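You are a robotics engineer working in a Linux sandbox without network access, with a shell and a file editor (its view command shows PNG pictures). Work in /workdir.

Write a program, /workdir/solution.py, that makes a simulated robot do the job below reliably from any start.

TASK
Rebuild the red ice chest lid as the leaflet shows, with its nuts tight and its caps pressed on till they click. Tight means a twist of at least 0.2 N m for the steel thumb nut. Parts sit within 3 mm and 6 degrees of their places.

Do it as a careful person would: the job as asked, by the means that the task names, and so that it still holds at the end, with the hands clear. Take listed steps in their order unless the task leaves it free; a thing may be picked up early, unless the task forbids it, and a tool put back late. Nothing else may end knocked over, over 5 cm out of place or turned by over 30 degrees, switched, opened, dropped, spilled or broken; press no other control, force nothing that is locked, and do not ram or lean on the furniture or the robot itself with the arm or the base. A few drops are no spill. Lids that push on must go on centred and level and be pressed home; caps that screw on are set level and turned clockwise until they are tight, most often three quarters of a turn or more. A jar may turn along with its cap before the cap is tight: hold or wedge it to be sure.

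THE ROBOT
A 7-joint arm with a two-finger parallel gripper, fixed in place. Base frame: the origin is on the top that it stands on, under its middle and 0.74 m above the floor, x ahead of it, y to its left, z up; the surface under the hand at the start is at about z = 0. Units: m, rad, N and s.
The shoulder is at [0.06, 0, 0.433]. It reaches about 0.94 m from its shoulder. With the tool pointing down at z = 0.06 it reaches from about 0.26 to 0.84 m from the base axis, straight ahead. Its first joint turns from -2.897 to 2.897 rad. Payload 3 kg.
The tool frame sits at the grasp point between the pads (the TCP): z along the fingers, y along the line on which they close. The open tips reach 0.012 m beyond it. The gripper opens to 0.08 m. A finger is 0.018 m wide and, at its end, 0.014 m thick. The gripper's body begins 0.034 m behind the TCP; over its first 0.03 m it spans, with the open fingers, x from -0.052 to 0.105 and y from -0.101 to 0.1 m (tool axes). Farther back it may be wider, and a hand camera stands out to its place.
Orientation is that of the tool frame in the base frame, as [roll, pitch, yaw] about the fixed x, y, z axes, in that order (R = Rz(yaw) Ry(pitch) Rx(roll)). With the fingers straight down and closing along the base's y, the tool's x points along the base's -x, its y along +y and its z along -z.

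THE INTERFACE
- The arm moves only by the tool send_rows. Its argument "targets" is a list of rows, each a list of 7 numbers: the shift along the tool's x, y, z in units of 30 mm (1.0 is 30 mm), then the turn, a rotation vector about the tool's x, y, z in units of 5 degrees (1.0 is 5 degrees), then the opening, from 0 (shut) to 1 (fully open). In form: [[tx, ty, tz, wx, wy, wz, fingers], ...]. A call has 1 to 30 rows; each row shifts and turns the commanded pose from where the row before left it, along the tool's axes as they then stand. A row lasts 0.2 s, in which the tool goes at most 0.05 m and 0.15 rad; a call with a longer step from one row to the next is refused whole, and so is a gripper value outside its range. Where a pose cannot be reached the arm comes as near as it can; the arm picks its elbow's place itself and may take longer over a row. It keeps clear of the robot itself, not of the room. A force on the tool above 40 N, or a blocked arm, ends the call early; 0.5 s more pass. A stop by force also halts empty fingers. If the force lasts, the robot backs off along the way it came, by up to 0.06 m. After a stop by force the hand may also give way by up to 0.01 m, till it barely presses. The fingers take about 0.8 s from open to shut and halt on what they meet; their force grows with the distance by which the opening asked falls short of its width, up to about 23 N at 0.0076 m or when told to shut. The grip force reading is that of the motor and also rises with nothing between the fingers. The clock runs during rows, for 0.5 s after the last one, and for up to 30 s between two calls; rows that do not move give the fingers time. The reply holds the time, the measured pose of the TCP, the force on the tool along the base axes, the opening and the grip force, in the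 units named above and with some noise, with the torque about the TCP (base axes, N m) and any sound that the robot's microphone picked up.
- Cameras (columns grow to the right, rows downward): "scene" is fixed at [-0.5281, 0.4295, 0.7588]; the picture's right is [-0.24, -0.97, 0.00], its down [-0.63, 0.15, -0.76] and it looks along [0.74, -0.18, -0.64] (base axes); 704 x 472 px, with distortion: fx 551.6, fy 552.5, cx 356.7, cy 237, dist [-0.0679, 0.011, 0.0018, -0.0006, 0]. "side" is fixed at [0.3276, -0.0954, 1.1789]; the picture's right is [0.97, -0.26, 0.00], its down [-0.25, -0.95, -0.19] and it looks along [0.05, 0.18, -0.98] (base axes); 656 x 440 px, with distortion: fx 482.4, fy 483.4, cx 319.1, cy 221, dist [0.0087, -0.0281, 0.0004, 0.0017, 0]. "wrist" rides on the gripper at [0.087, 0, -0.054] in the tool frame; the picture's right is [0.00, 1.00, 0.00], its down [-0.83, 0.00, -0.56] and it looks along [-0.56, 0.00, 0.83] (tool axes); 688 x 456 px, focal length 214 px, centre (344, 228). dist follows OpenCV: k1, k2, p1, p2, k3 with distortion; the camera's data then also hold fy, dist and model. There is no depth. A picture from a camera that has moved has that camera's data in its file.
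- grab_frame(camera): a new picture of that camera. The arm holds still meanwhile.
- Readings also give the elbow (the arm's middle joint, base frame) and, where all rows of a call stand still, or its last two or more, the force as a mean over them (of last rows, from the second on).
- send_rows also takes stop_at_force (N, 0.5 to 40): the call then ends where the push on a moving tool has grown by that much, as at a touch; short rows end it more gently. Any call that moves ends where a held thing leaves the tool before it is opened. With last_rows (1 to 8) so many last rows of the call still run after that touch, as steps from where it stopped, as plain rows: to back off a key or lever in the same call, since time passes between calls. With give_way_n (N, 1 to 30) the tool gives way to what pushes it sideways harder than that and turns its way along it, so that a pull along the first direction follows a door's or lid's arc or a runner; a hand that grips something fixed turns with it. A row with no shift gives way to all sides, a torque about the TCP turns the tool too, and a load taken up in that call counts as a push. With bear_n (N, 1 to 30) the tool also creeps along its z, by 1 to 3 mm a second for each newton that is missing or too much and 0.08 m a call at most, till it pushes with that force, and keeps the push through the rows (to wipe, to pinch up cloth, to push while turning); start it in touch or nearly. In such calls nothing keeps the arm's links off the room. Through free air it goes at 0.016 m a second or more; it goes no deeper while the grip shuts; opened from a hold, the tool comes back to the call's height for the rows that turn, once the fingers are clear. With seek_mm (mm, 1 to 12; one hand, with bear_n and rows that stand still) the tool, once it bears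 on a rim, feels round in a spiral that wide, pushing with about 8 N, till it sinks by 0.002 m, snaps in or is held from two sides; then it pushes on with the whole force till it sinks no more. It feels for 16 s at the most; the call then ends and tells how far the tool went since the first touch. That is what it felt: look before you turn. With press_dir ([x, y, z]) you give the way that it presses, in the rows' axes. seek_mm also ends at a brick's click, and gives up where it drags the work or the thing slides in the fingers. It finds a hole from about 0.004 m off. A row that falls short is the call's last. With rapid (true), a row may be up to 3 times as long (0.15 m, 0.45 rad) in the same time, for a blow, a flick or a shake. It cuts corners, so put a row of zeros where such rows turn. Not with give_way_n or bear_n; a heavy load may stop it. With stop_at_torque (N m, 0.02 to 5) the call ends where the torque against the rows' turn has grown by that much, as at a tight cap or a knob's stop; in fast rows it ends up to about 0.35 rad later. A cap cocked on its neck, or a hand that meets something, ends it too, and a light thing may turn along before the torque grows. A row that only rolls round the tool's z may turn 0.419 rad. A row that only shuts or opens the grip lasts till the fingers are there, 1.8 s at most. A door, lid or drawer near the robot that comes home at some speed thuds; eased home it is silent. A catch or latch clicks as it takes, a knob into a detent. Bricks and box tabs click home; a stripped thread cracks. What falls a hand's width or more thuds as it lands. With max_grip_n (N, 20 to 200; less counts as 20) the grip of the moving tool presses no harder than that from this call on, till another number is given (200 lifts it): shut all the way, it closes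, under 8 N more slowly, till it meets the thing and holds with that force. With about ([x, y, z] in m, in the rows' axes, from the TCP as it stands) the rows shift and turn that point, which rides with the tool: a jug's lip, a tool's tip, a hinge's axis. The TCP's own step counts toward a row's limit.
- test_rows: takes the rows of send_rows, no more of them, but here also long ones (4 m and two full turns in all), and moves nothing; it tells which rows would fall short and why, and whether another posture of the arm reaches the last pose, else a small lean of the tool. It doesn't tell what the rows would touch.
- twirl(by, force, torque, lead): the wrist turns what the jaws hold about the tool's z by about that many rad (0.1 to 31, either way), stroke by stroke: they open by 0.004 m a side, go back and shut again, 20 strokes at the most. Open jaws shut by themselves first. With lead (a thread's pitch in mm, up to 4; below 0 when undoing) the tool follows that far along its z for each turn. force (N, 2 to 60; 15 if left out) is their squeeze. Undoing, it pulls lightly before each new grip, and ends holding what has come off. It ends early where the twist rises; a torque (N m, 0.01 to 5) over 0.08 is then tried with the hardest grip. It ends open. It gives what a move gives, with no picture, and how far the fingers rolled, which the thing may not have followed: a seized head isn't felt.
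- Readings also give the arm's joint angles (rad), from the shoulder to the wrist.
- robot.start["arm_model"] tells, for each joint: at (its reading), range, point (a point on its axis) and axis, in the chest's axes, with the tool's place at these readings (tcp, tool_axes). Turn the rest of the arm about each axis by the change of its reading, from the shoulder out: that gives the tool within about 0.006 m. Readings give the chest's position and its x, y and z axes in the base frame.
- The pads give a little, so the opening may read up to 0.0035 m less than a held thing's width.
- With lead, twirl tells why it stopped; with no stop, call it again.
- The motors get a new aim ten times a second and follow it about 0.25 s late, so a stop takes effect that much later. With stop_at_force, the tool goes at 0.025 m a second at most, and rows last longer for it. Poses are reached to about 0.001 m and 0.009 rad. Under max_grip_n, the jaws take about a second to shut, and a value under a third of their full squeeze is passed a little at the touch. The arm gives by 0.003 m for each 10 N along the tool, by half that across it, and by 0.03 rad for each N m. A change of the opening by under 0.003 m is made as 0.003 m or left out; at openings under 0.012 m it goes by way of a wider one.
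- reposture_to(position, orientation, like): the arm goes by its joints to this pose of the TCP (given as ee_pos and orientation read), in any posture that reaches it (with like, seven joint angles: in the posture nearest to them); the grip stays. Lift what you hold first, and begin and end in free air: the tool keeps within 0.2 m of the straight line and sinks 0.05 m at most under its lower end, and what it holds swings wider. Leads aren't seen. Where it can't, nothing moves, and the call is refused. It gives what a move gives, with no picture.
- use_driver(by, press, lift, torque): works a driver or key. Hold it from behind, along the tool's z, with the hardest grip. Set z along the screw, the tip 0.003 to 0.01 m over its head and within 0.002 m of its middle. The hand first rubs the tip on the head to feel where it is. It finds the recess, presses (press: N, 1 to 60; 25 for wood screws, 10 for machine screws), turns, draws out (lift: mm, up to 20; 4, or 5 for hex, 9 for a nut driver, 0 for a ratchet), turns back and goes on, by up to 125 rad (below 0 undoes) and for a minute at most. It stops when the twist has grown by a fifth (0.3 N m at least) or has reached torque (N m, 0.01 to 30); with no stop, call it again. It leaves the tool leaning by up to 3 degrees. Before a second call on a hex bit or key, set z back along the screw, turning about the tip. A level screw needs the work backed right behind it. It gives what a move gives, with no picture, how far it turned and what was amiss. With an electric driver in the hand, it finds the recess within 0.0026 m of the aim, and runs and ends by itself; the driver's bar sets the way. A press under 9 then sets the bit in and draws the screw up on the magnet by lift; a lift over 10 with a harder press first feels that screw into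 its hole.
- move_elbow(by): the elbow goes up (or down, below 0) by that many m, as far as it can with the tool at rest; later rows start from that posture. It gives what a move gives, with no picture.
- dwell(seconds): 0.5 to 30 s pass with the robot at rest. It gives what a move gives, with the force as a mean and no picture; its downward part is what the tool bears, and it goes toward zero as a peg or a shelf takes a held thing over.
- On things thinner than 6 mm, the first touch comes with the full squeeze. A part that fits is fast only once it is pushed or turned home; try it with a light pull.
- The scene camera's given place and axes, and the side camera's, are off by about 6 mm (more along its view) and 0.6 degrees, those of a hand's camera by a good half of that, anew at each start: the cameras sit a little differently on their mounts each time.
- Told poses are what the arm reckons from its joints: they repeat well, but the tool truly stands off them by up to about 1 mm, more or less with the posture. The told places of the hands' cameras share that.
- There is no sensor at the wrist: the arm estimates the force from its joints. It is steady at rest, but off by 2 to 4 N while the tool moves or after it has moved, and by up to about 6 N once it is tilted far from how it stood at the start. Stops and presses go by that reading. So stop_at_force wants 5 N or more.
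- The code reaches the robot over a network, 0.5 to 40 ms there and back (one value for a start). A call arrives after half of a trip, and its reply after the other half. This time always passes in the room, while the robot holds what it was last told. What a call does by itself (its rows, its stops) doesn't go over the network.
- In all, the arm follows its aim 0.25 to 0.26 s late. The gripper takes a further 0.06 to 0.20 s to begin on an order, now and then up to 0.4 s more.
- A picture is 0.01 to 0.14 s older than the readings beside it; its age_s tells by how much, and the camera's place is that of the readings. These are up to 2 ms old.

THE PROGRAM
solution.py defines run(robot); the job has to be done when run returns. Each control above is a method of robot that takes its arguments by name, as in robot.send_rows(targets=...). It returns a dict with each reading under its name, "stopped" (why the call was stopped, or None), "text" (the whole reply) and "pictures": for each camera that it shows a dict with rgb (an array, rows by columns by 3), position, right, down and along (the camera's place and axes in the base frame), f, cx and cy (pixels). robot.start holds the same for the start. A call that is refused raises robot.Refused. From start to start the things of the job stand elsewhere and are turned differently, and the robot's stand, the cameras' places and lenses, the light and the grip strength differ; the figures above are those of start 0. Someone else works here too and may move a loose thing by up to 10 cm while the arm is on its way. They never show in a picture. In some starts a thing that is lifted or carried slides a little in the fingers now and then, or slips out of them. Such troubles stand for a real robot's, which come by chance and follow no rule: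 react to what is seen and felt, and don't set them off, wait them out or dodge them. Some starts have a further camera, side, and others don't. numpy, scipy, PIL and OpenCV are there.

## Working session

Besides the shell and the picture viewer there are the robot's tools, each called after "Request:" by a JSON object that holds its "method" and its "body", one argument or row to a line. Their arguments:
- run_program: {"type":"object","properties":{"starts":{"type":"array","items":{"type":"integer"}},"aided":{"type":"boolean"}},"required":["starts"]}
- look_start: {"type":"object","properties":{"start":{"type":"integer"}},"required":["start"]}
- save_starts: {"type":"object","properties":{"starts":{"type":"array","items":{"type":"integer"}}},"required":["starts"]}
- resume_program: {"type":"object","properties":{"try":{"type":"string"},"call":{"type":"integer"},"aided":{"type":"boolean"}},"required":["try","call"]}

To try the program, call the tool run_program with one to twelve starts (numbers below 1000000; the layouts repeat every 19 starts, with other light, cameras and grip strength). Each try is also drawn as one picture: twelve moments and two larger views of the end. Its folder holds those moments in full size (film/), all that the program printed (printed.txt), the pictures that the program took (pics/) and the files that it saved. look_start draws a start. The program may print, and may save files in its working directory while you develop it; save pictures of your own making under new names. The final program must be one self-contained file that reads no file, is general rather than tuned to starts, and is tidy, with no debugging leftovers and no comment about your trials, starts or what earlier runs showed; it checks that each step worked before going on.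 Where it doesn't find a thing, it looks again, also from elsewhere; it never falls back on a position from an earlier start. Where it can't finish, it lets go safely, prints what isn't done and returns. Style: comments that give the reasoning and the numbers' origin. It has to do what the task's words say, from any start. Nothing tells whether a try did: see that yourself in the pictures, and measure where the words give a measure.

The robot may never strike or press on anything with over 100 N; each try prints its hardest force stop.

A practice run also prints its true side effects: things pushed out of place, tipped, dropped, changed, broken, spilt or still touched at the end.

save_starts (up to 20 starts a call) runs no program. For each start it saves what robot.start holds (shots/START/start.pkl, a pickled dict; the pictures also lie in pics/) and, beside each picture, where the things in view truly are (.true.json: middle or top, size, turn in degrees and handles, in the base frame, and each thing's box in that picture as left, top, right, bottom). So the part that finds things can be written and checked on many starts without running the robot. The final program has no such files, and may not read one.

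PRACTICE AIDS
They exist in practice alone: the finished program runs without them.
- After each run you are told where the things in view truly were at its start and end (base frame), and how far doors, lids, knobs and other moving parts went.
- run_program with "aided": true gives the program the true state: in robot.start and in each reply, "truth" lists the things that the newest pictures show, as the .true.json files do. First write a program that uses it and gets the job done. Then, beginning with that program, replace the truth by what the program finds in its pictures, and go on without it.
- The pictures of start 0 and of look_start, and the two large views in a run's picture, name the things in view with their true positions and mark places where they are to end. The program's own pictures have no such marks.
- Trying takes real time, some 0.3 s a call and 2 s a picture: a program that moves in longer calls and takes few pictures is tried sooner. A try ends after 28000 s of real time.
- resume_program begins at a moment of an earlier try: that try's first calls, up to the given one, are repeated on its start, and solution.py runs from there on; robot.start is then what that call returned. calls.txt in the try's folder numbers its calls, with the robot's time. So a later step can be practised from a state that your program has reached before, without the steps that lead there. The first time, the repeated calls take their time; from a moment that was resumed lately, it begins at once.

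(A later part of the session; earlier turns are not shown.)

```bash
cd /workdir; sed -n 1,260p dev/src/60_hands.py
```

```text
# ---------------------------------------------------------------------------
# Picking parts up and setting them down.
# ---------------------------------------------------------------------------

def in_hand(part_pose, tool, grip):
    """The part's pose in the tool frame once the pads have centred it and lie flat on it."""
    pose = inverse(tool) @ part_pose
    middle, axis = carry(pose, [grip.middle])[0], pose[:3, :3] @ grip.axis
    swing = np.cross(axis, (0, np.sign(axis[1]), 0))
    swing = unit(swing) * np.arcsin(np.linalg.norm(swing))
    return shift(middle[0], 0, middle[2]) @ turn(*swing) @ shift(*-middle) @ pose


def attitude(yaw, tilt=0, roll=0):
    """The hand with its camera toward `yaw`, leaning back by `tilt` and sideways by `roll` (degrees)."""
    return turn(z=yaw * DEG) @ DOWN @ turn(y=tilt * DEG) @ turn(x=roll * DEG)


class Grip:
    """A way to take a part. It is given in mm and degrees, in the part's frame if that lies flat.

    The pads close at (x, y) on two faces `width` apart, the camera toward `yaw`, the lowest
    fingertip `tips` above the underside. For tight places the hand may lean back (`tilt`) or
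    sideways (`roll`), or stand turned (`skew`) or off the middle (`aside`): closing then draws
    the light part into line. The price is 0 for the best grip, and under 1 for upright ones.
    For a part that lies awry the figures refer to another `frame`. With that, or with a roll,
    the grip is rough: it holds the part too vaguely for mounting, and serves to lay it down anew.
    """

    def __init__(self, x, y, tips, yaw, width, price, tilt=0, roll=0, skew=0, aside=0, frame=None):
        self.rough, frame = frame is not None or roll != 0, np.eye(4) if frame is None else frame
        self.width = width * MM
        self.span = (width + 2 * abs(aside) + 30 * abs(np.sin(skew * DEG)) + 14 * abs(np.sin(roll * DEG))) * MM
        frame = frame @ shift(x * MM, y * MM, tips * MM + TIP * np.cos(tilt * DEG) + FINGER * abs(np.sin(tilt * DEG)))
        self.middle, self.axis = frame[:3, 3], (frame @ turn(z=yaw * DEG))[:3, 1]
        self.pose = frame @ attitude(yaw + skew, tilt, roll) @ shift(y=aside * MM)
        self.price = price + bool(tilt) + abs(tilt) / 40 + bool(skew or aside) + abs(skew) / 15 + abs(aside) / 16

    @property
    def held(self):
        return in_hand(np.eye(4), self.pose, self)


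@cache
def grips_for(kind):
    tilts, across, along = (0, 15, -15, 30, 43), (90, -90), (0, 180)
    if "foam" in kind:
        # 12 mm of the block between the pads, which is as much as will stand proud of the deck.
        ys = (0, -20, 20) if kind == "long foam" else (0, -10, 10)
        grips = [Grip(0, y, 17, yaw, 41, abs(y) / 60, tilt) for y, yaw, tilt in product(ys, across, tilts)]
        grips += [Grip(0, y, 17, yaw, 41, abs(y) / 60, tilt, aside=aside)
                  for y, yaw, tilt, aside in product(ys, across, (0, 20), (-8, 8, -16, 16))]
        # In the lane between shell and leaflet, the hand's broad side has to lean away from the leaflet.
        grips += [Grip(0, y, tips, yaw, 41, 4 + abs(y) / 60 + roll / 20, roll=side * roll, aside=side * aside)
                  for y, tips, yaw, side, roll, aside in
                  product(np.multiply(ys, 1.4), (14, 18), across, (-1, 1), (10, 15, 20), (0, 7, 14))]
        if kind == "short foam":
            grips += [Grip(0, 0, 17, yaw, 64, 0.6, tilt) for yaw, tilt in product(along, tilts)]
        return grips
    if kind in ("hinge", "latch"):
        # By the ends of the row of holes, so that a push on the stud cannot tip the plate.
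        if kind == "hinge":
            holds = [(0, 1, 90, 50, 0), (0, 9, 90, 50, 0.7), (0, 3.5, 0, 33, 1.5), (-18, 9, 0, 44, 1.5), (18, 9, 0, 44, 1.5)]
        else:
            holds = [(0, -1, 90, 52, 0), (0, -9, 90, 52, 0.7), (0, -11, 0, 48, 1.5)]
        return [Grip(x, y, 1.5, yaw + half, width, price, tilt, skew=skew)
                for (x, y, yaw, width, price), half, tilt, skew in product(holds, along, tilts, (0, -20, 20))]
    if kind == "liner":
        return [Grip(x, 0, 16.5, yaw, 17.4, abs(x) / 30, tilt) for x, yaw, tilt in product((0, -15, 15), along, tilts)]
    if kind == "shell":   # by the rib between the middle pockets, 2 mm off their floors
        return [Grip(0, y, 10, yaw, 16, abs(y) / 20, tilt) for y, yaw, tilt in product((0, -10, 10), across, tilts)]
    if kind == "lid":     # by the liner's handle, across it or end to end
        return [Grip(0, 0, 42, yaw, width, price, tilt) for yaws, width, price in ((along, 17.4, 0), (across, 70, 0.5))
                for yaw, tilt in product(yaws, tilts)]
    # At 9 mm the fingertips stay above the latch's hook beside a nut, and the liner's back beside a cap.
    # Under the stand's plate the hand has to lean far back, and only the fingers' ends get there.
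    width, yaws = 24 if kind == "nut" else 17.5, range(0, 360, 15)
    return ([Grip(0, 0, 9, yaw, width, 0, tilt) for yaw, tilt in product(yaws, tilts)]
            + [Grip(0, 0, 9, yaw, width, 1, tilt, aside=aside) for yaw, tilt, aside in product(yaws, (0, 30), (-20, 20))]
            + [Grip(-short * np.cos(yaw * DEG), -short * np.sin(yaw * DEG), 6.5, yaw, width, short / 10, tilt)
               for yaw, tilt, short in product(range(0, 360, 5), (43, 49, 55), (4, 7))])


def rough_grips(part):
    """The grips for a part that lies awry: on each pair of faces whose normal is about level."""
    x, y, z = np.eye(3)
    rim = [(np.cos(angle), np.sin(angle), 0) for angle in np.arange(0, 180, 15) * DEG]
    foam = [((0, along, 15), axis, width) for along in (0, -15, 15) for axis, width in ((x, 41), (z, 30))]
    holds = {"long foam": foam, "short foam": foam + [((0, 0, 15), y, 64)],
             "hinge": [((0, along, 4), x, 50) for along in (3, -6, 13)] + [((0, 3.5, 4), y, 33), ((0, 0, 4), z, 8)],
             "latch": [((0, along, 4), x, 52) for along in (-5, -16, 6)] + [((0, -11, 7), y, 48), ((0, -5, 4), z, 8)],
             "liner": [((along, 0, 26), y, 17.4) for along in (0, -15, 15)],
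             "nut": [((0, 0, 13), axis, 24) for axis in rim] + [((0, 0, 9), z, 18)],
             "cap": [((0, 0, 8.5), axis, 17.5) for axis in rim] + [((0, 0, 8.5), z, 17)]}[part.kind]
    grips = []
    for middle, axis, width in holds:
        east, north, up = part.pose[:3, :3] @ axis
        if abs(up) < (0.7 if PERIOD[part.kind] else 0.3):
            frame = level(*carry(part.pose, [np.array(middle) * MM])[0, :2], np.arctan2(-east, north),
                          carry(part.pose, [np.array(middle) * MM])[0, 2]) @ turn(x=np.arcsin(up))
            grips += [Grip(0, 0, -deep, yaw, width, (12 - deep) / 6 + 3 * abs(up) - bool(tilt), tilt, frame=inverse(part.pose) @ frame)
                      for deep, yaw, tilt in product((12, 9, 6, 3, 0), (0, 180), (0, 15, -15, -27, 30, 43))]
    return grips


def releases(kind, grip):
    """Poses over a level spot in which a part in a rough grip may be let go, with prices; the best first.

    The hand leans as far as the table allows, to bring the part upright or at least nearer to it.
    """
    hand, held, options = hand_spheres(grip.width + 6 * MM), grip.held, []
    for tilt, roll in product(range(-40, 66, 5), range(-50, 51, 10)):
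        tool = attitude(0, tilt, roll)
        pose = turn(z=-heading(tool @ held)) @ tool @ held
        foot = carry(pose, SHAPES[kind].corners)[:, 2].min()
        fall = max(0, foot + 3 * MM - (carry(tool, hand[:, :3])[:, 2] - hand[:, 3]).min())
        lean = np.arccos(min(1, abs(pose[2, 2]) if "foam" in kind else max(-1, pose[2, 2])))
        price = lean / (8 * DEG) + fall / (4 * MM) + (abs(tilt) + abs(roll)) / 40
        options.append((price, shift(-pose[0, 3], -pose[1, 3], fall - foot) @ pose))
    return sorted(options, key=lambda option: option[0])


def touches_at(spots):
    """Poses in which the shut fingers stand on one of the spots, the first being the best; and their prices."""
    leans = [(0, 0), (20, 0), (-15, 0), (35, 0), *product((0, 15), (-32, -26, -15, 15, 26, 32))]
    poses, prices = [], []
    for (rank, spot), yaw, (tilt, roll) in product(enumerate(spots), range(0, 360, 10), leans):
        hand = attitude(yaw, tilt, roll)
        lowest = np.array([-FINGER * np.sign(hand[2, 0].round(3)), -14 * MM * np.sign(hand[2, 1].round(3)), TIP])
        poses.append(shift(*spot) @ hand @ shift(*-lowest))
        prices.append(rank / 10 + (abs(tilt) + abs(roll)) / 30)
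    return np.array(poses), np.array(prices)


# Where the fingertips can stand on a part to drag it (mm).
TOPS = {"long foam": [(0, 0, 30.5), (0, -25, 30.5), (0, 25, 30.5)], "short foam": [(0, 0, 30.5)],
        "hinge": [(0, 4, 8), (0, -7, 8), (-17, 0, 8), (17, 0, 8), (-18, 22, 12), (18, 22, 12)],
        "latch": [(0, -5, 8), (0, 7, 8), (-18, -14, 8), (18, -14, 8)],
        "liner": [(0, 0, 31), (-80, 0, 14.6), (80, 0, 14.6)]}


@dataclass(eq=False)
class Reach:
    """How to get at a part: the way leads along the fingers to the grip."""
    part: Part
    grip: Grip
    opening: float
    way: Way
    lift: Way = None   # the way by which the part could have come down


class Hands:
    """Takes and leaves parts."""

    HOVER = 0.075   # this far back from a grip, the part is in the middle of the hand's picture
    LIFT = 0.05     # carried this high, a part clears everything on the table or on the shell
    TOUCH = 6       # N; the force reading wanders by up to 4 N while the arm moves
    REGRIP = 8.0    # the price of a grip that has to be changed before the part can be mounted

    def __init__(self, arm, bench, eyes):
        self.arm, self.bench, self.eyes = arm, bench, eyes
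        self.grip = None
        self.origin = None    # where the held part was taken from
        self.way_out = []     # tool poses that lead from the work back to free air
        self.depth = 0        # how many parts are waiting for others to be moved
        self.doubted = None   # the pose of the part that last seemed to have moved under the hand

    def hold(self, part):
        self.bench.held = part
        self.arm.load = NOTHING if part is None else part.spheres

    def shut(self, kind):
        """Hard parts get the full grip, foam no more than it takes to hold it safely."""
        self.arm.set_fingers(0, max_grip_n=22 if "foam" in kind else 200)

    def feels(self, kind, grip):
        """Whether the shut fingers have the part. Foam gives by about 17 mm, the pads by up to 3.5 mm."""
        give = 30 * MM if "foam" in kind else 5 * MM
        return grip.width - give < self.arm.opening < grip.width + 3 * MM

    def carefully(self, stopped=None):
        """Check a move that was made with a part in the hand."""
        kind = self.bench.held.kind
        if self.arm.dropped or not self.feels(kind, self.grip):
            raise Trouble(f"the {kind} slipped out of the fingers")
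        if stopped:
            raise Trouble(f"a move with the {kind} was stopped: {stopped}")

    def back_out(self):
        """Go back to free air; gives the reason if that fails."""
        poses, self.way_out = self.way_out, []
        return self.arm.move(*poses, step=0.02) if poses else None

    # -- picking --

    def reaches(self, part, grips, boxes):
        """The free ways to those grips, with 7 mm beside each pad or, at a price, 3 mm."""
        own = part.boxes(-0.5 * MM) if PERIOD[part.kind] else []
        for span, (room, penalty) in product({grip.span for grip in grips}, ((14 * MM, 0), (6 * MM, 0.5))):
            some, opening = [grip for grip in grips if grip.span == span], min(WIDE, span + room)
            ways = np.array([[part.pose @ grip.pose @ shift(z=-back) for back in (self.HOVER, 0.03, 0)] for grip in some])
            postures, costs = self.arm.postures(ways, opening, boxes + own)
            # The robot itself stays about 9 mm off its stand.
            for gap, others in ((8 * MM, boxes), (12 * MM, [])):
                costs += 100 * np.maximum(0, gap - self.arm.hand_gap(ways[:, -1], opening, others, table=False))
            costs += penalty
            for grip, poses, posture, cost in zip(some, ways, postures, costs):
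                if np.isfinite(cost):
                    yield Reach(part, grip, opening, Way(cost + grip.price, poses, posture))

    def lifting(self, held, tool, grip, boxes):
        """The way by which a part, gripped at this tool pose, could have come down."""
        return self.arm.way_in([tool], grip.width, boxes, held.spheres, self.LIFT)

    def plan_pick(self, part, onward=lambda grip: 0.0, ignoring=()):
        """The cheapest Reach for a part, or None. `onward` gives the cost of going on from a grip."""
        boxes, grips = self.bench.obstacles(part, *ignoring), rough_grips(part) if part.awry else grips_for(part.kind)
        best, enough = None, np.inf   # reaches that cost more than `enough` will hardly be better in all
        for price in sorted({int(grip.price) for grip in grips}):
            if price > enough:
                break
            found = self.reaches(part, [grip for grip in grips if int(grip.price) == price], boxes)
            for reach in sorted(found, key=lambda reach: reach.way.cost):
                if reach.way.cost > enough:
                    break
                there = reach.way.cost
                further = releases(part.kind, reach.grip)[0][0] if reach.grip.rough else onward(reach.grip)
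                reach.way.cost += further
                if best is None or reach.way.cost < best.way.cost:
                    reach.lift = self.lifting(Part(part.kind, reach.grip.held), reach.way.poses[-1], reach.grip, boxes)
                if reach.lift:
                    best, enough = reach, there + (further if further >= self.REGRIP or reach.grip.rough else further / 2)
        return best

    def plan_any(self, parts, onward=lambda grip: 0.0):
        """The cheapest Reach for one of the parts; or None, after moving something so that there may be one."""
        if reaches := [reach for part in parts if (reach := self.plan_pick(part, onward))]:
            return min(reaches, key=lambda reach: reach.way.cost)
        if not (any(self.make_way(part, onward) for part in parts) or any(map(self.drag, parts))):
            self.bench.phantoms += [part for part in parts if part.merit < 1]
            raise Blocked(f"no {parts[0].kind} can be reached", parts[0].pose)
        return None

    def inspect(self, part, view):
        """Measure a part in a close view; the first time, try the kinds it may have been taken for."""
        if part.kind in WHOLE:
            pose = self.bench.shell_in(view, part.pose[:3, 3])
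            if pose is None:
                self.eyes.follow_shell()
                raise Trouble("the shell had moved")
            part.pose = pose
            return
        guesses = [part]
        if part.merit < 1:
            middle = part.box().frame
            for kind in next(rivals for rivals in RIVALS if part.kind in rivals):
                centre = Part(kind, np.eye(4)).box().frame[:3, 3]
                guesses += [Part(kind, middle @ turn(z=yaw) @ shift(-centre[0], -centre[1], -middle[2, 3]))
                            for yaw in ((0, np.pi) if PERIOD[kind] > np.pi else (0,)) if yaw or kind != part.kind]
        fits = [fit_part([view], guess, (4 if part.awry else 8) * MM, self.bench.shell_boxes()) for guess in guesses]
```

```bash
cd /workdir; sed -n 261,520p dev/src/60_hands.py
```

```text
        best = np.argmax([fit.support + 0.06 * (guess is part) for fit, guess in zip(fits, guesses)])
        note("inspect", [(g.kind, round(f.support, 2), f.count) for g, f in zip(guesses, fits)], (fits[best].pose[:3, 3] - part.pose[:3, 3]) / MM)
        if fits[best].support < (0.3 if part.awry else 0.45) or fits[best].count < 15:
            self.bench.discard(part)
            raise Missing(f"the {part.kind} is not where it was seen", part.pose)
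        part.kind, part.pose, part.merit = guesses[best].kind, fits[best].pose, 1.0

    def has_moved(self, part):
        """A last look before closing: an oblong part may have slid along the pads unfelt."""
        if not PERIOD[part.kind] or part.kind in WHOLE or part.awry or (
                self.doubted is not None and differ(self.doubted, part.pose) < 3 * MM):
            return False
        fit = fit_part([self.eyes.snap()], part, 8 * MM)
        note("last look", round(fit.support, 2), fit.count, (fit.pose[:3, 3] - part.pose[:3, 3]) / MM)
        self.doubted = part.pose if fit.support < 0.3 or apart(fit.pose, part.pose) > 3 * MM else None
        return self.doubted is not None

    def missed(self, part, message):
        """The Trouble after a grip that failed; it may well have upset a part that lay awry."""
        if part.awry:
            self.bench.discard(part)
        return Missing(message, part.pose)

    def pick(self, reach):
        """Look once more from above a part, take it and lift it. Gives False if it has to be planned anew."""
        arm, part, grip = self.arm, reach.part, reach.grip
        kind, hover, boxes = part.kind, reach.way.poses[0], self.bench.obstacles(part)
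        arm.set_fingers(reach.opening)
        arm.travel(hover, reach.way.posture)
        self.inspect(part, self.eyes.snap())
        goal = part.pose @ grip.pose
        if not PERIOD[kind]:
            goal[:3, :3] = hover[:3, :3]
        if (part.kind != kind or differ(goal, reach.way.poses[-1]) > 0.03
                or arm.hand_gap(goal[None], reach.opening, boxes)[0] < -1.5 * MM):
            return False
        self.way_out = [goal @ shift(z=-self.HOVER)]
        stopped = arm.move(goal @ shift(z=-0.035))
        for force in (self.TOUCH, 1.5 * self.TOUCH) * (not stopped):   # the first stop may be a false one
            if arm.move(goal, stop_at_force=force) in (None, OUT_OF_REACH):
                break
        if np.linalg.norm(arm.pose[:3, 3] - goal[:3, 3]) > (5 * MM if arm.told(OUT_OF_REACH) else 2.5 * MM):
            arm.vain.append(goal)
            raise self.missed(part, f"the fingers did not get down to the {kind}")
        if self.has_moved(part):
            self.back_out()
            return False
        self.shut(kind)
        gripped = arm.pose
        if not self.feels(kind, grip):
            width = arm.opening
            arm.set_fingers(reach.opening)
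            raise self.missed(part, f"the fingers closed to {width / MM:.0f} mm on the {kind}")
        if part.awry and arm.move(shift(z=15 * MM) @ arm.aim, step=0.004, stop_at_force=9) and not arm.dropped:
            arm.set_fingers(reach.opening)
            raise self.missed(part, f"the {kind} is stuck")
        self.bench.loose = [other for other in self.bench.loose if other is not part]
        self.grip, self.origin = grip, part.pose
        self.hold(Part(kind, in_hand(part.pose, gripped, grip), 1.0))
        if way := self.lifting(self.bench.held, arm.aim, grip, boxes):
            self.way_out = list(way.poses[-2::-1])
        self.carefully(self.back_out())
        return True

    def take(self, plan):
        """Pick what `plan()` gives; plan anew if it gives nothing yet, or if a close look changes the plan."""
        for _ in range(20):
            if (reach := plan()) and self.pick(reach):
                return
        raise Trouble("no part could be taken")

    # -- setting down --

    def plan_place(self, places, held, grip, prices=0.0):
        """The cheapest Way that sets the held part down in one of the poses, or None."""
        return self.arm.way_in([place @ inverse(held.pose) for place in places], min(WIDE, grip.width + 6 * MM),
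                               self.bench.obstacles(held), held.spheres, self.LIFT, prices)

    def bring(self, way):
        """Carry the held part along a way until it is over the end."""
        self.arm.travel(way.poses[0], way.posture)
        self.way_out = list(way.poses[-2::-1])
        self.carefully(self.arm.move(*way.poses[1:-1], step=0.02, stop_at_force=15))

    def let_go(self):
        """Ease off first, or the fingertips would be pressed onto whatever bears the part."""
        self.arm.move(shift(z=1.2 * MM) @ self.arm.aim)
        self.arm.set_fingers(self.grip.width + 6 * MM)
        self.hold(None)

    def set_down(self, way, part):
        """Carry the held part along a Way and lower it till it touches; it should then lie as `part` says."""
        arm, goal = self.arm, way.poses[-1]
        self.bring(way)
        self.carefully(arm.move(shift(z=min(15 * MM, arm.aim[2, 3] - goal[2, 3])) @ goal))
        for _ in range(2):   # the first stop may be a false one
            if arm.pose[2, 3] > goal[2, 3] + 2 * MM:
                arm.move(shift(z=-1 * MM) @ goal, step=0.003, stop_at_force=self.TOUCH)
                self.carefully()
        self.let_go()
        if self.grip.rough:
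            self.bench.strays.append(part)
        elif part.kind in WHOLE:
            self.bench.shell = part.pose
        else:
            self.bench.loose.append(part)
        self.back_out()
        self.eyes.round_up()

    def free_places(self, kind, yaws, boxes, margin):
        """Poses in which a part would lie on bare table, `margin` off the boxes."""
        body = SHAPES[kind].spheres
        body = body[body[:, 2] < 6 * MM]
        places = np.array([level(*spot[:2], heading(self.bench.frame) + yaw)
                           for spot, yaw in product(self.eyes.table_points(0.03), yaws)])
        places = places[self.bench.is_table(carry(places, body[:, :3]))]
        return places[clearance(boxes + STAND, carry(places, body[:, :3]), body[:, 3]) > margin]

    def awkwardness(self, part, spots):
        """How hard the part would be to take at each spot: for walls, neighbours and the arm's reach."""
        cramped = np.min([box.distance(spots + (0, 0, 0.08)) for box in self.bench.furniture() + STAND], 0)
        crowded = np.min([box.distance(spots) for box in self.bench.obstacles(part)], 0) - part.shape.radius
        stretch = np.abs(np.linalg.norm(spots[:, :2] - AXIS, axis=1) - 0.48)
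        return 10 * (np.maximum(0, 0.125 - cramped) + np.maximum(0, 0.03 - crowded) + np.maximum(0, stretch - 0.18))

    def put_aside(self, onward=lambda grip: 0.0):
        """Set the held part down on a free spot near by, from which it can be taken in a good grip."""
        arm, bench, held, rough = self.arm, self.bench, self.bench.held, self.grip.rough
        yaws = np.arange(0, 360, 30) * DEG
        places = self.free_places(held.kind, yaws if PERIOD[held.kind] else (0,), bench.obstacles() + bench.reserved,
                                  0.024 if rough else 0.015)
        spots = places[:, :3, 3]
        price = np.linalg.norm(spots[:, :2] - arm.pose[:2, 3], axis=1) + self.awkwardness(held, spots)
        # Each spot is tried in all its free turns; the place that the part came from comes last.
        choices = [places[(spots == spot).all(1)] for spot in dict.fromkeys(map(tuple, spots[np.argsort(price)]))][:12]
        if not PERIOD[held.kind]:
            choices = [[choice[0] @ turn(z=yaw) for yaw in yaws] for choice in choices]
        rests = [pose for _, pose in releases(held.kind, self.grip)[:24:3]] if rough else [np.eye(4)]
        for rest, choice in product(rests, choices):
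            if way := self.plan_place(choice @ rest, held, self.grip):
                part = Part(held.kind, choice[way.choice], 1.0)
                if (reach := self.plan_pick(part, onward)) and reach.way.cost < self.REGRIP:
                    return self.set_down(way, part)
        if way := self.plan_place([self.origin], held, self.grip):
            return self.set_down(way, Part(held.kind, self.origin, 1.0))
        raise Trouble(f"there is no free spot for the {held.kind}")

    def clear(self, in_way, areas=()):
        """Move all parts that are `in_way` to places outside the areas; gives whether any was moved."""
        kept, moved = self.bench.reserved, False
        self.bench.reserved, self.depth = kept + list(areas), self.depth + 1
        try:
            for _ in range(30):
                if not (parts := list(filter(in_way, self.bench.loose))):
                    break
                reach, moved = self.plan_any(parts), True
                if reach and self.pick(reach):
                    self.put_aside()
        except Blocked as trouble:
            note(trouble)
        finally:
            self.bench.reserved, self.depth = kept, self.depth - 1
        return moved

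    def make_way(self, part, onward):
        """Move the parts that block the hand's way to a part, or the lift after it; gives whether any was moved."""
        near = [other for other in self.bench.loose if other is not part and apart(other.pose, part.pose) < 0.4]
        if self.depth > 2 or not (reach := self.plan_pick(part, onward, near)):
            return False
        reach = self.plan_pick(part, onward, [other for other in near if self.plan_pick(other)]) or reach
        body = Part(part.kind, reach.grip.held)
        down, up = (np.concatenate([np.linspace(a, b, 8) for a, b in zip(way.poses, way.poses[1:])])
                    for way in (reach.way, reach.lift))

        def blocks(other):
            boxes = [other.box(3 * MM)]
            return other is not part and apart(other.pose, part.pose) > 5 * MM and min(
                clearance(boxes, carry(poses, shape[:, :3]), shape[:, 3]).min() - margin for poses, shape, margin in (
                    (down, hand_spheres(reach.opening), 0), (up, hand_spheres(reach.grip.width + 6 * MM), 0),
                    (up[:-7], body.spheres, 0), (up[:1], body.spheres, 6 * MM))) < 0

        return self.clear(blocks, [body.within(pose).box(0.06) for pose in reach.lift.poses])

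    def stands(self, spots, boxes):
        """The dozen best pairs of poses that bring the shut fingers down on one of the spots."""
        touches, prices = touches_at(spots)
        gaps = self.arm.hand_gap(touches, 0, boxes, table=False)
        prices = prices + 100 * np.maximum(0, 8 * MM - gaps)
        order = [k for k in np.argsort(prices) if gaps[k] > 0][:200]
        ways = np.array([[touch @ shift(z=-self.HOVER), touch] for touch in touches[order]]).reshape(-1, 2, 4, 4)
        costs = self.arm.postures(ways, 0, boxes)[1] + prices[order]
        return ways[[k for k in np.argsort(costs)[:12] if np.isfinite(costs[k])]]

    def strokes(self, part, moves, boxes):
        """Ways to set the shut fingers to a part, each with a stroke and the move that this should make.

        Hard parts follow fingertips that stand on them. Foam clings to the table as it does to the
        tips, and follows only part of the way: it is better pushed from behind.
        """
        soft = "foam" in part.kind
        for move in moves if soft else ():
            line = part.pose[:3, 3] + (0, 0, 6 * MM) - np.arange(0, 0.09, 1 * MM)[:, None] * unit(move)
            yield self.stands(line[part.box().distance(line) > 12 * MM][:15:7], boxes + [part.box()]), move, move
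        ways = self.stands(carry(part.pose, np.array(TOPS[part.kind]) * MM), boxes)
        for move in moves:
            yield ways, move * (1 + soft), move

    def plan_drag(self, part):
        """The Way by which the shut fingers slide a part to where it can be taken, or toward there; or None."""
        boxes, body = self.bench.obstacles(part), part.spheres
        moves = np.array([(far * np.cos(angle), far * np.sin(angle), 0)
                          for far, angle in product((0.03, 0.06, 0.09), np.arange(0, 360, 15) * DEG)])
        # On its way the part must come no closer to anything than it is now, or than 5 mm.
        swept = body[:, :3] + np.linspace(0, moves, 9, axis=1)[:, :, None]
        gaps = clearance(boxes + STAND, swept, body[:, 3])
        moves = moves[(gaps.min(1) > min(gaps[0, 0], 5 * MM) - 0.5 * MM) & self.bench.is_table(swept[:, -1])]
        price = self.awkwardness(part, part.pose[:3, 3] + moves) + np.linalg.norm(moves, axis=1)
        fallback, now = None, self.awkwardness(part, part.pose[None, :3, 3])
        for ways, stroke, move in self.strokes(part, moves[np.argsort(price)[:20]], boxes):
            paths = np.array([[hover, touch, shift(*stroke / 2) @ touch, shift(*stroke) @ touch, shift(*stroke) @ hover]
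                              for hover, touch in ways]).reshape(-1, 5, 4, 4)
            postures, costs = self.arm.postures(paths, 0, boxes)
            if np.isfinite(costs).any():
                best = np.argmin(costs + np.arange(len(costs)) / 10)
                way = Way(costs[best], paths[best], postures[best])
                if self.plan_pick(Part(part.kind, shift(*move) @ part.pose), ignoring=[part]):
                    return way
                if fallback is None and self.awkwardness(part, part.pose[None, :3, 3] + move) < now:
                    fallback = way
        return fallback

    def drag(self, part):
        """Slide a flat part that cannot be gripped where it lies; gives whether there was a way to.

        The fingertips go 2 mm lower than their spot, which on top of a part presses with about 5 N.
        """
        arm, before = self.arm, part.pose
        way = self.plan_drag(part) if part.kind in TOPS and not part.awry else None
        if way is None:
            return False
        arm.set_fingers(0)
        arm.travel(way.poses[0], way.posture)
        self.inspect(part, self.eyes.snap())
        if differ(part.pose, before) > 0.02:
            return True
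        hover, touch, middle, end, _ = shift(*part.pose[:3, 3] - before[:3, 3]) @ way.poses
        self.way_out, above = [hover], shift(z=4 * MM) @ touch
        if arm.move(above @ shift(z=-0.03)) or arm.move(above, stop_at_force=8):
            arm.vain.append(touch)
            raise Missing(f"the fingers did not get down to the {part.kind}", part.pose)
        arm.move(shift(z=-2 * MM) @ touch, step=0.002)
        arm.move(shift(z=-2 * MM) @ end, step=0.005, stop_at_force=15)
        self.way_out = [shift(*(0, 0, 6 * MM) + 3 * MM * unit((touch - end)[:3, 3])) @ arm.aim, arm.aim @ shift(z=-self.HOVER)]
        self.back_out()
        arm.set_fingers(WIDE)
        self.eyes.search(shift(*(middle - touch)[:3, 3]) @ part.pose, 0.09)
        return True
```

```bash
cd /workdir; sed -n 1,270p dev/src/70_job.py
```

```text
# ---------------------------------------------------------------------------
# The leaflet's steps.
# ---------------------------------------------------------------------------

PLATE_TOP = DECK + 8 * MM    # of a hinge leaf or the latch catch on the deck
FLANGE_TOP = DECK + 4 * MM   # of the liner's ends
PITCH = 1 * MM               # of the studs' thread
THREAD = 5.7 * MM            # a nut that rests on its stud has this far to go

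# The leaflet's order, with each part's seat in the shell's frame.
STEPS = ([Part("long foam" if length > 0.08 else "short foam", shift(x, 0, POCKET_FLOOR)) for x, length in POCKETS]
         + [Part(kind, shift(*stud, DECK)) for kind, stud in zip(("hinge", "hinge", "latch"), STUDS)]
         + [Part("nut", shift(*stud, PLATE_TOP)) for stud in STUDS]
         + [Part("liner", shift(z=DECK))]
         + [Part("cap", shift(*post, FLANGE_TOP)) for post in POSTS])


@dataclass
class Fit:
    """How a kind of part goes into its seat. Heights are in mm above the seat."""
    touch: float     # it first meets its pocket, stud or posts here,
    short: float     # is let go here,
    entered: float   # or here at the highest;
    face: float      # then the fingertips press on a face this high,
    fingers: float   # this far apart,
    force: float     # with this force (N)


FOAM_FIT, PLATE_FIT = Fit(18, 3.5, 9, 30.5, 20, 6), Fit(17, 0, 4, 8, 12, 8)
FITS = {"long foam": FOAM_FIT, "short foam": FOAM_FIT, "hinge": PLATE_FIT, "latch": PLATE_FIT,
        "nut": Fit(9, THREAD / MM, 8, 18, 12, 11), "liner": Fit(17, 0, 12, 31, 0, 10), "cap": Fit(13, 3, 8, 17, 0, 25)}


class Job:
    def __init__(self, robot):
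        self.bench = Bench()
        self.arm = Arm(robot, self.bench.obstacles)
        self.eyes = Eyes(self.arm, self.bench)
        self.hands = Hands(self.arm, self.bench, self.eyes)

    # -- planning --

    def placed(self, seat):
        """The part in its seat, in the base frame."""
        return seat.within(self.bench.shell)

    def plan_mount(self, seat, held_pose, grip):
        """The cheapest Way that brings a part, held like this, to where it is let go; or None."""
        pose, prices = self.placed(seat).pose @ shift(z=FITS[seat.kind].short * MM), 0.0
        places = [pose @ turn(z=yaw) for yaw in np.arange(0, 2 * np.pi - 0.01, PERIOD[seat.kind] or 15 * DEG)]
        if seat.kind == "nut":   # only an upright hand with 40 degrees of room can turn it
            if held_pose[2, 2] > -0.99:
                return None
            boxes, opening = self.bench.obstacles(), grip.width + 8 * MM
            postures, costs = self.arm.postures([[place @ inverse(held_pose)] for place in places], opening, boxes)
            rooms = [sum(self.arm.rolling_room(q, opening, boxes)) if np.isfinite(cost) else 0
                     for q, cost in zip(postures, costs)]
            prices = np.array([8 / min(room, 29) if room >= 4 else np.inf for room in rooms])
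        return self.hands.plan_place(places, Part(seat.kind, held_pose), grip, prices)

    def onward(self, seat):
        """For Hands.plan_pick: what it costs to get to a seat with a part in a grip."""
        known = {}

        def cost(grip):
            key = tuple((grip.held if PERIOD[seat.kind] else grip.held[:, 2:]).round(3).ravel())
            if key not in known:
                way = self.plan_mount(seat, grip.held, grip)
                known[key] = way.cost if way else Hands.REGRIP
            return known[key]
        return cost

    def hardship(self, shell):
        """The cost of the worst seat, were the shell in this pose."""
        bench, worst = self.bench, 0.0
        before = bench.shell, bench.mounted, bench.loose
        try:
            for count, seat in enumerate(STEPS):
                bench.shell, bench.mounted, bench.loose = shell, STEPS[:count], []
                onward, best = self.onward(seat), Hands.REGRIP
                for grip in sorted(grips_for(seat.kind), key=lambda grip: grip.price):
                    if best > max(worst, grip.price + 0.5) and grip.price < 3:
                        best = min(best, grip.price + onward(grip))
                note("hardship", seat.kind, round(best, 1))
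                worst = max(worst, best)
                if worst >= Hands.REGRIP:
                    break
        finally:
            bench.shell, bench.mounted, bench.loose = before
        return worst

    def onward_to(self, kind, places, prices=0.0):
        """For Hands.plan_pick: what it costs to set the whole shell or lid down in one of the places."""
        def cost(grip):
            way = self.hands.plan_place(places, Part(kind, grip.held), grip, prices)
            return way.cost if way else Hands.REGRIP
        return cost

    def choose_site(self):
        """A place for the shell where the hand gets at every seat, with the fewest parts in the way."""
        bench = self.bench
        places = self.hands.free_places("shell", np.arange(0, 360, 45) * DEG, bench.obstacles(*bench.loose), 0.02)
        work = carry(places, np.c_[np.vstack([STUDS, POSTS]), np.full(7, 0.1)])
        cramped = np.min([box.distance(work) for box in bench.furniture() + STAND], (0, 2))
        stretch = np.abs(np.linalg.norm(work[..., :2] - AXIS, axis=-1) - 0.5).max(1)
        brink = carry(inverse(bench.frame), work)[..., 1].min(1) - bench.bounds[1]
        spots = np.array([part.pose[:3, 3] for part in bench.loose])
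        sizes = np.array([part.shape.radius for part in bench.loose])
        blocking = np.array([Part("shell", place).box(0.015).distance(spots) < sizes for place in places])
        price = (blocking @ (1 + 20 * sizes) + 60 * np.maximum(0, 0.125 - cramped) + 60 * np.maximum(0, stretch - 0.18)
                 + 40 * np.maximum(0, 0.12 - brink) + np.linalg.norm(places[:, :2, 3] - bench.nest[:2, 3], axis=1))
        home = self.onward_to("lid", *self.landings())
        loose, bench.loose = bench.loose, []
        try:
            for place in places[np.argsort(price)[:20]]:
                moves = ((Part("shell", bench.nest), self.onward_to("shell", [place])), (Part("lid", place), home))
                reaches = (self.hands.plan_pick(*move) for move in moves)
                note("site", (inverse(bench.frame) @ place)[:2, 3], heading(inverse(bench.frame) @ place) / DEG)
                if all(reach and reach.way.cost < Hands.REGRIP for reach in reaches) and self.hardship(place) < 4:
                    return place
        finally:
            bench.loose = loose
        raise Trouble("there is no place where the arm can work on the shell")

    def plan_push(self, side):
        """The Way by which the shut fingers push the lid into its nest from a side, or None.

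        `side` is a unit vector in the nest's frame. The fingertips pass just over the 12 mm cleat,
        from 45 mm out to 2 mm beyond where the opposite cleat stops the lid.
        """
        bench, paths = self.bench, []
        inward, outward = np.arctan2(-side[1], -side[0]) / DEG, bench.nest[:3, :3] @ side
        for along, (yaw, tilt) in product((0, -20, 20), ((0, 30), (0, 15), (0, 0), (0, 43), (180, 0), (180, -15))):
            lead = TIP * abs(np.sin(tilt * DEG)) + FINGER * np.cos(tilt * DEG)
            x, y, _ = side * (SHELL_SIZE + lead - 3 * MM) / MM + np.cross(side, (0, 0, along))
            end = bench.nest @ Grip(x, y, 15, inward + yaw, 0, 0, tilt).pose
            paths.append([shift(*outward * 0.045 + (0, 0, Hands.LIFT)) @ end, shift(*outward * 0.045) @ end, end])
        boxes = bench.furniture() + [box for seat in STEPS for box in seat.within(bench.nest @ shift(z=0.016)).boxes()]
        postures, costs = self.arm.postures(paths, 0, boxes)
        costs += 100 * np.maximum(0, 12 * MM - self.arm.hand_gap(np.array(paths)[:, -1], 0, [], table=False))
        best = np.argmin(costs + np.arange(len(costs)) / 20)
        return Way(costs[best], np.array(paths[best]), postures[best]) if np.isfinite(costs[best]) else None

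    def landings(self):
        """Places, with prices, in which the lid rests on two cleats and can be pushed off them."""
        xs, ys = ([sign for sign in (-1, 1) if self.plan_push(sign * axis)] for axis in np.eye(3)[:2])
        offsets = np.array([(x * off, y * off, 9) for x, y, off in product(xs, ys, (8, 16, 26))]).reshape(-1, 3) * MM
        return [self.bench.nest @ shift(*offset) for offset in offsets], 10 * np.abs(offsets[:, 0])

    # -- fetching --

    def candidates(self, kind):
        """The likeliest parts of a kind; failing those, unchecked ones that may have been taken amiss."""
        bench = self.bench
        if kind in WHOLE:
            return [Part(kind, bench.shell, 1.0)]
        likely = sorted([part for part in bench.loose if part.merit > 0.25], key=lambda part: -part.merit)
        wanted = NEEDED[kind] - sum(part.kind == kind for part in bench.mounted)
        rivals = next(rivals for rivals in RIVALS if kind in rivals)
        return ([part for part in likely if part.kind == kind][:wanted]
                or [part for part in likely if part.kind in rivals and part.merit < 1])

    def plan_fetch(self, kind, onward):
        """For Hands.take: the cheapest Reach for a part of a kind; or None, after a step toward one."""
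        arm, hands, eyes = self.arm, self.hands, self.eyes
        if not self.candidates(kind):
            arm.set_fingers(WIDE)
            eyes.survey([])
        if not self.candidates(kind):   # it may have been knocked over, or lie on the lid
            eyes.hunt(Part(kind, self.bench.shell))
        if not (parts := self.candidates(kind)):
            raise Trouble(f"no {kind} was found")
        if parts[0].kind == kind:
            return hands.plan_any(parts, onward)
        if reach := hands.plan_any(parts):
            arm.travel(reach.way.poses[0], reach.way.posture)
            hands.inspect(reach.part, eyes.snap())
        return None

    def fetch(self, seat):
        """Get a part into the hand, in a grip that serves for its seat; gives the Way there."""
        hands = self.hands
        hands.clear(lambda part: part.awry)
        for _ in range(8):
            onward = self.onward(seat)
            hands.take(lambda: self.plan_fetch(seat.kind, onward))
            if not hands.grip.rough and (way := self.plan_mount(seat, self.bench.held.pose, hands.grip)):
                return way
            hands.put_aside(onward)
        raise Trouble(f"the {seat.kind}'s seat is out of reach")

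    # -- mounting --

    def line_up(self, seat, way):
        """Bring the held part over its seat, and give the correction that a last picture asks for."""
        bench, hands = self.bench, self.hands
        for again in (False, True):
            hands.bring(way)
            shell = bench.shell_in(self.eyes.snap(), self.placed(seat).pose[:3, 3])
            if shell is not None:
                return way, shell @ inverse(bench.shell)
            if again or seat.kind == "liner":   # it hides most of the shell, which was measured just before
                return way, np.eye(4)
            hands.carefully(hands.back_out())
            self.eyes.follow_shell()
            if not (way := self.plan_mount(seat, bench.held.pose, hands.grip)):
                raise Trouble(f"the {seat.kind}'s seat is out of reach")

    def insert(self, kind, goal):
        """Lower the held part into its seat; if it catches, push harder and then feel for the way in."""
        arm, hands, fit = self.arm, self.hands, FITS[kind]

        def height():
            hands.carefully()
            note("down", (arm.pose[:3, 3] - goal[:3, 3]) / MM)
            return (arm.pose[2, 3] - goal[2, 3]) / MM

        above = min((fit.touch - fit.short + 4) * MM, arm.aim[2, 3] - goal[2, 3])
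        hands.carefully(arm.move(shift(z=above) @ goal, step=0.015))
        end = goal if kind == "cap" or "foam" in kind else shift(z=-1.5 * MM) @ goal
        arm.move(end, step=0.003, stop_at_force=Hands.TOUCH)
        if height() > 1.5:
            arm.move(shift(z=2 * MM) @ arm.aim)
            arm.move(end, step=0.003, stop_at_force=10)
        for radius in (3, 6):
            if height() > 2:
                arm.call("send_rows", targets=[[0] * 6 + [arm.fingers / WIDE]] * 5, bear_n=10, seek_mm=radius,
                         press_dir=(-arm.pose[2, :3]).tolist())
                arm.aim = arm.pose
        if not -6 < height() < fit.entered - fit.short:
            raise Trouble(f"the {kind} did not go into its seat")

    def press(self, part, snaps=-1):
        """Press on a part with the fingertips; gives how far it stands above its seat, in mm.

        It is pressed harder once more if it stands high, or if no more than `snaps` have been heard.
        """
        arm, fit = self.arm, FITS[part.kind]
        top = carry(part.pose, [(0, 0, fit.face * MM)])[0]
        lowest = carry(arm.aim, [(-FINGER * np.clip(arm.aim[2, 0] / 0.1, -1, 1), 0, TIP)])[0]
        room = max(part.shape.height, fit.touch * MM) + (fit.entered + 3 - fit.face) * MM
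        clear = shift(z=top[2] + room - lowest[2]) @ arm.aim
        # As near the middle of the face as the robot's stand allows.
        starts = np.array([shift(*(top - lowest)[:2] * share) @ clear for share in (1, 0.75, 0.5, 0.25, 0)])
        start = starts[np.argmax(np.append(arm.hand_gap(starts[:-1], fit.fingers * MM, []) > 0, True))]
        goal = shift(z=-room) @ start
        arm.move(clear)
        arm.set_fingers(fit.fingers * MM)
        arm.move(start)
        for force in (fit.force, 1.4 * fit.force):
            # The arm gives by 0.3 mm for each newton, so the rows have to aim that much deeper.
            arm.move(shift(z=-(0.4 * force - 0.4) * MM) @ goal, step=0.002, stop_at_force=force)
            height = (arm.pose[2, 3] - goal[2, 3]) / MM
            note("pressed", (arm.pose[:3, 3] - goal[:3, 3]) / MM)
            if height < 1.8 and arm.snaps > snaps:
                break
        arm.move(start, clear)
        arm.set_fingers(self.hands.grip.width + 8 * MM)
        return height

    def turning_room(self, opening):
        """How far the hand can roll back and forth round a nut, 290 degrees in all at most."""
        arm, step, ends = self.arm, 10 * DEG, []
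        for way, count in zip((-1, 1), arm.rolling_room(arm.joints, opening, self.bench.obstacles())):
            low, high = 0, count + 1   # the robot knows best where its own body stops it
            while high - low > 1:
                middle = count if high > count else (low + high) // 2
                low, high = (middle, high) if arm.can_roll(way * middle * step) else (low, middle)
            ends.append(way * low * step)
        excess = max(0, ends[1] - ends[0] - 290 * DEG)
```

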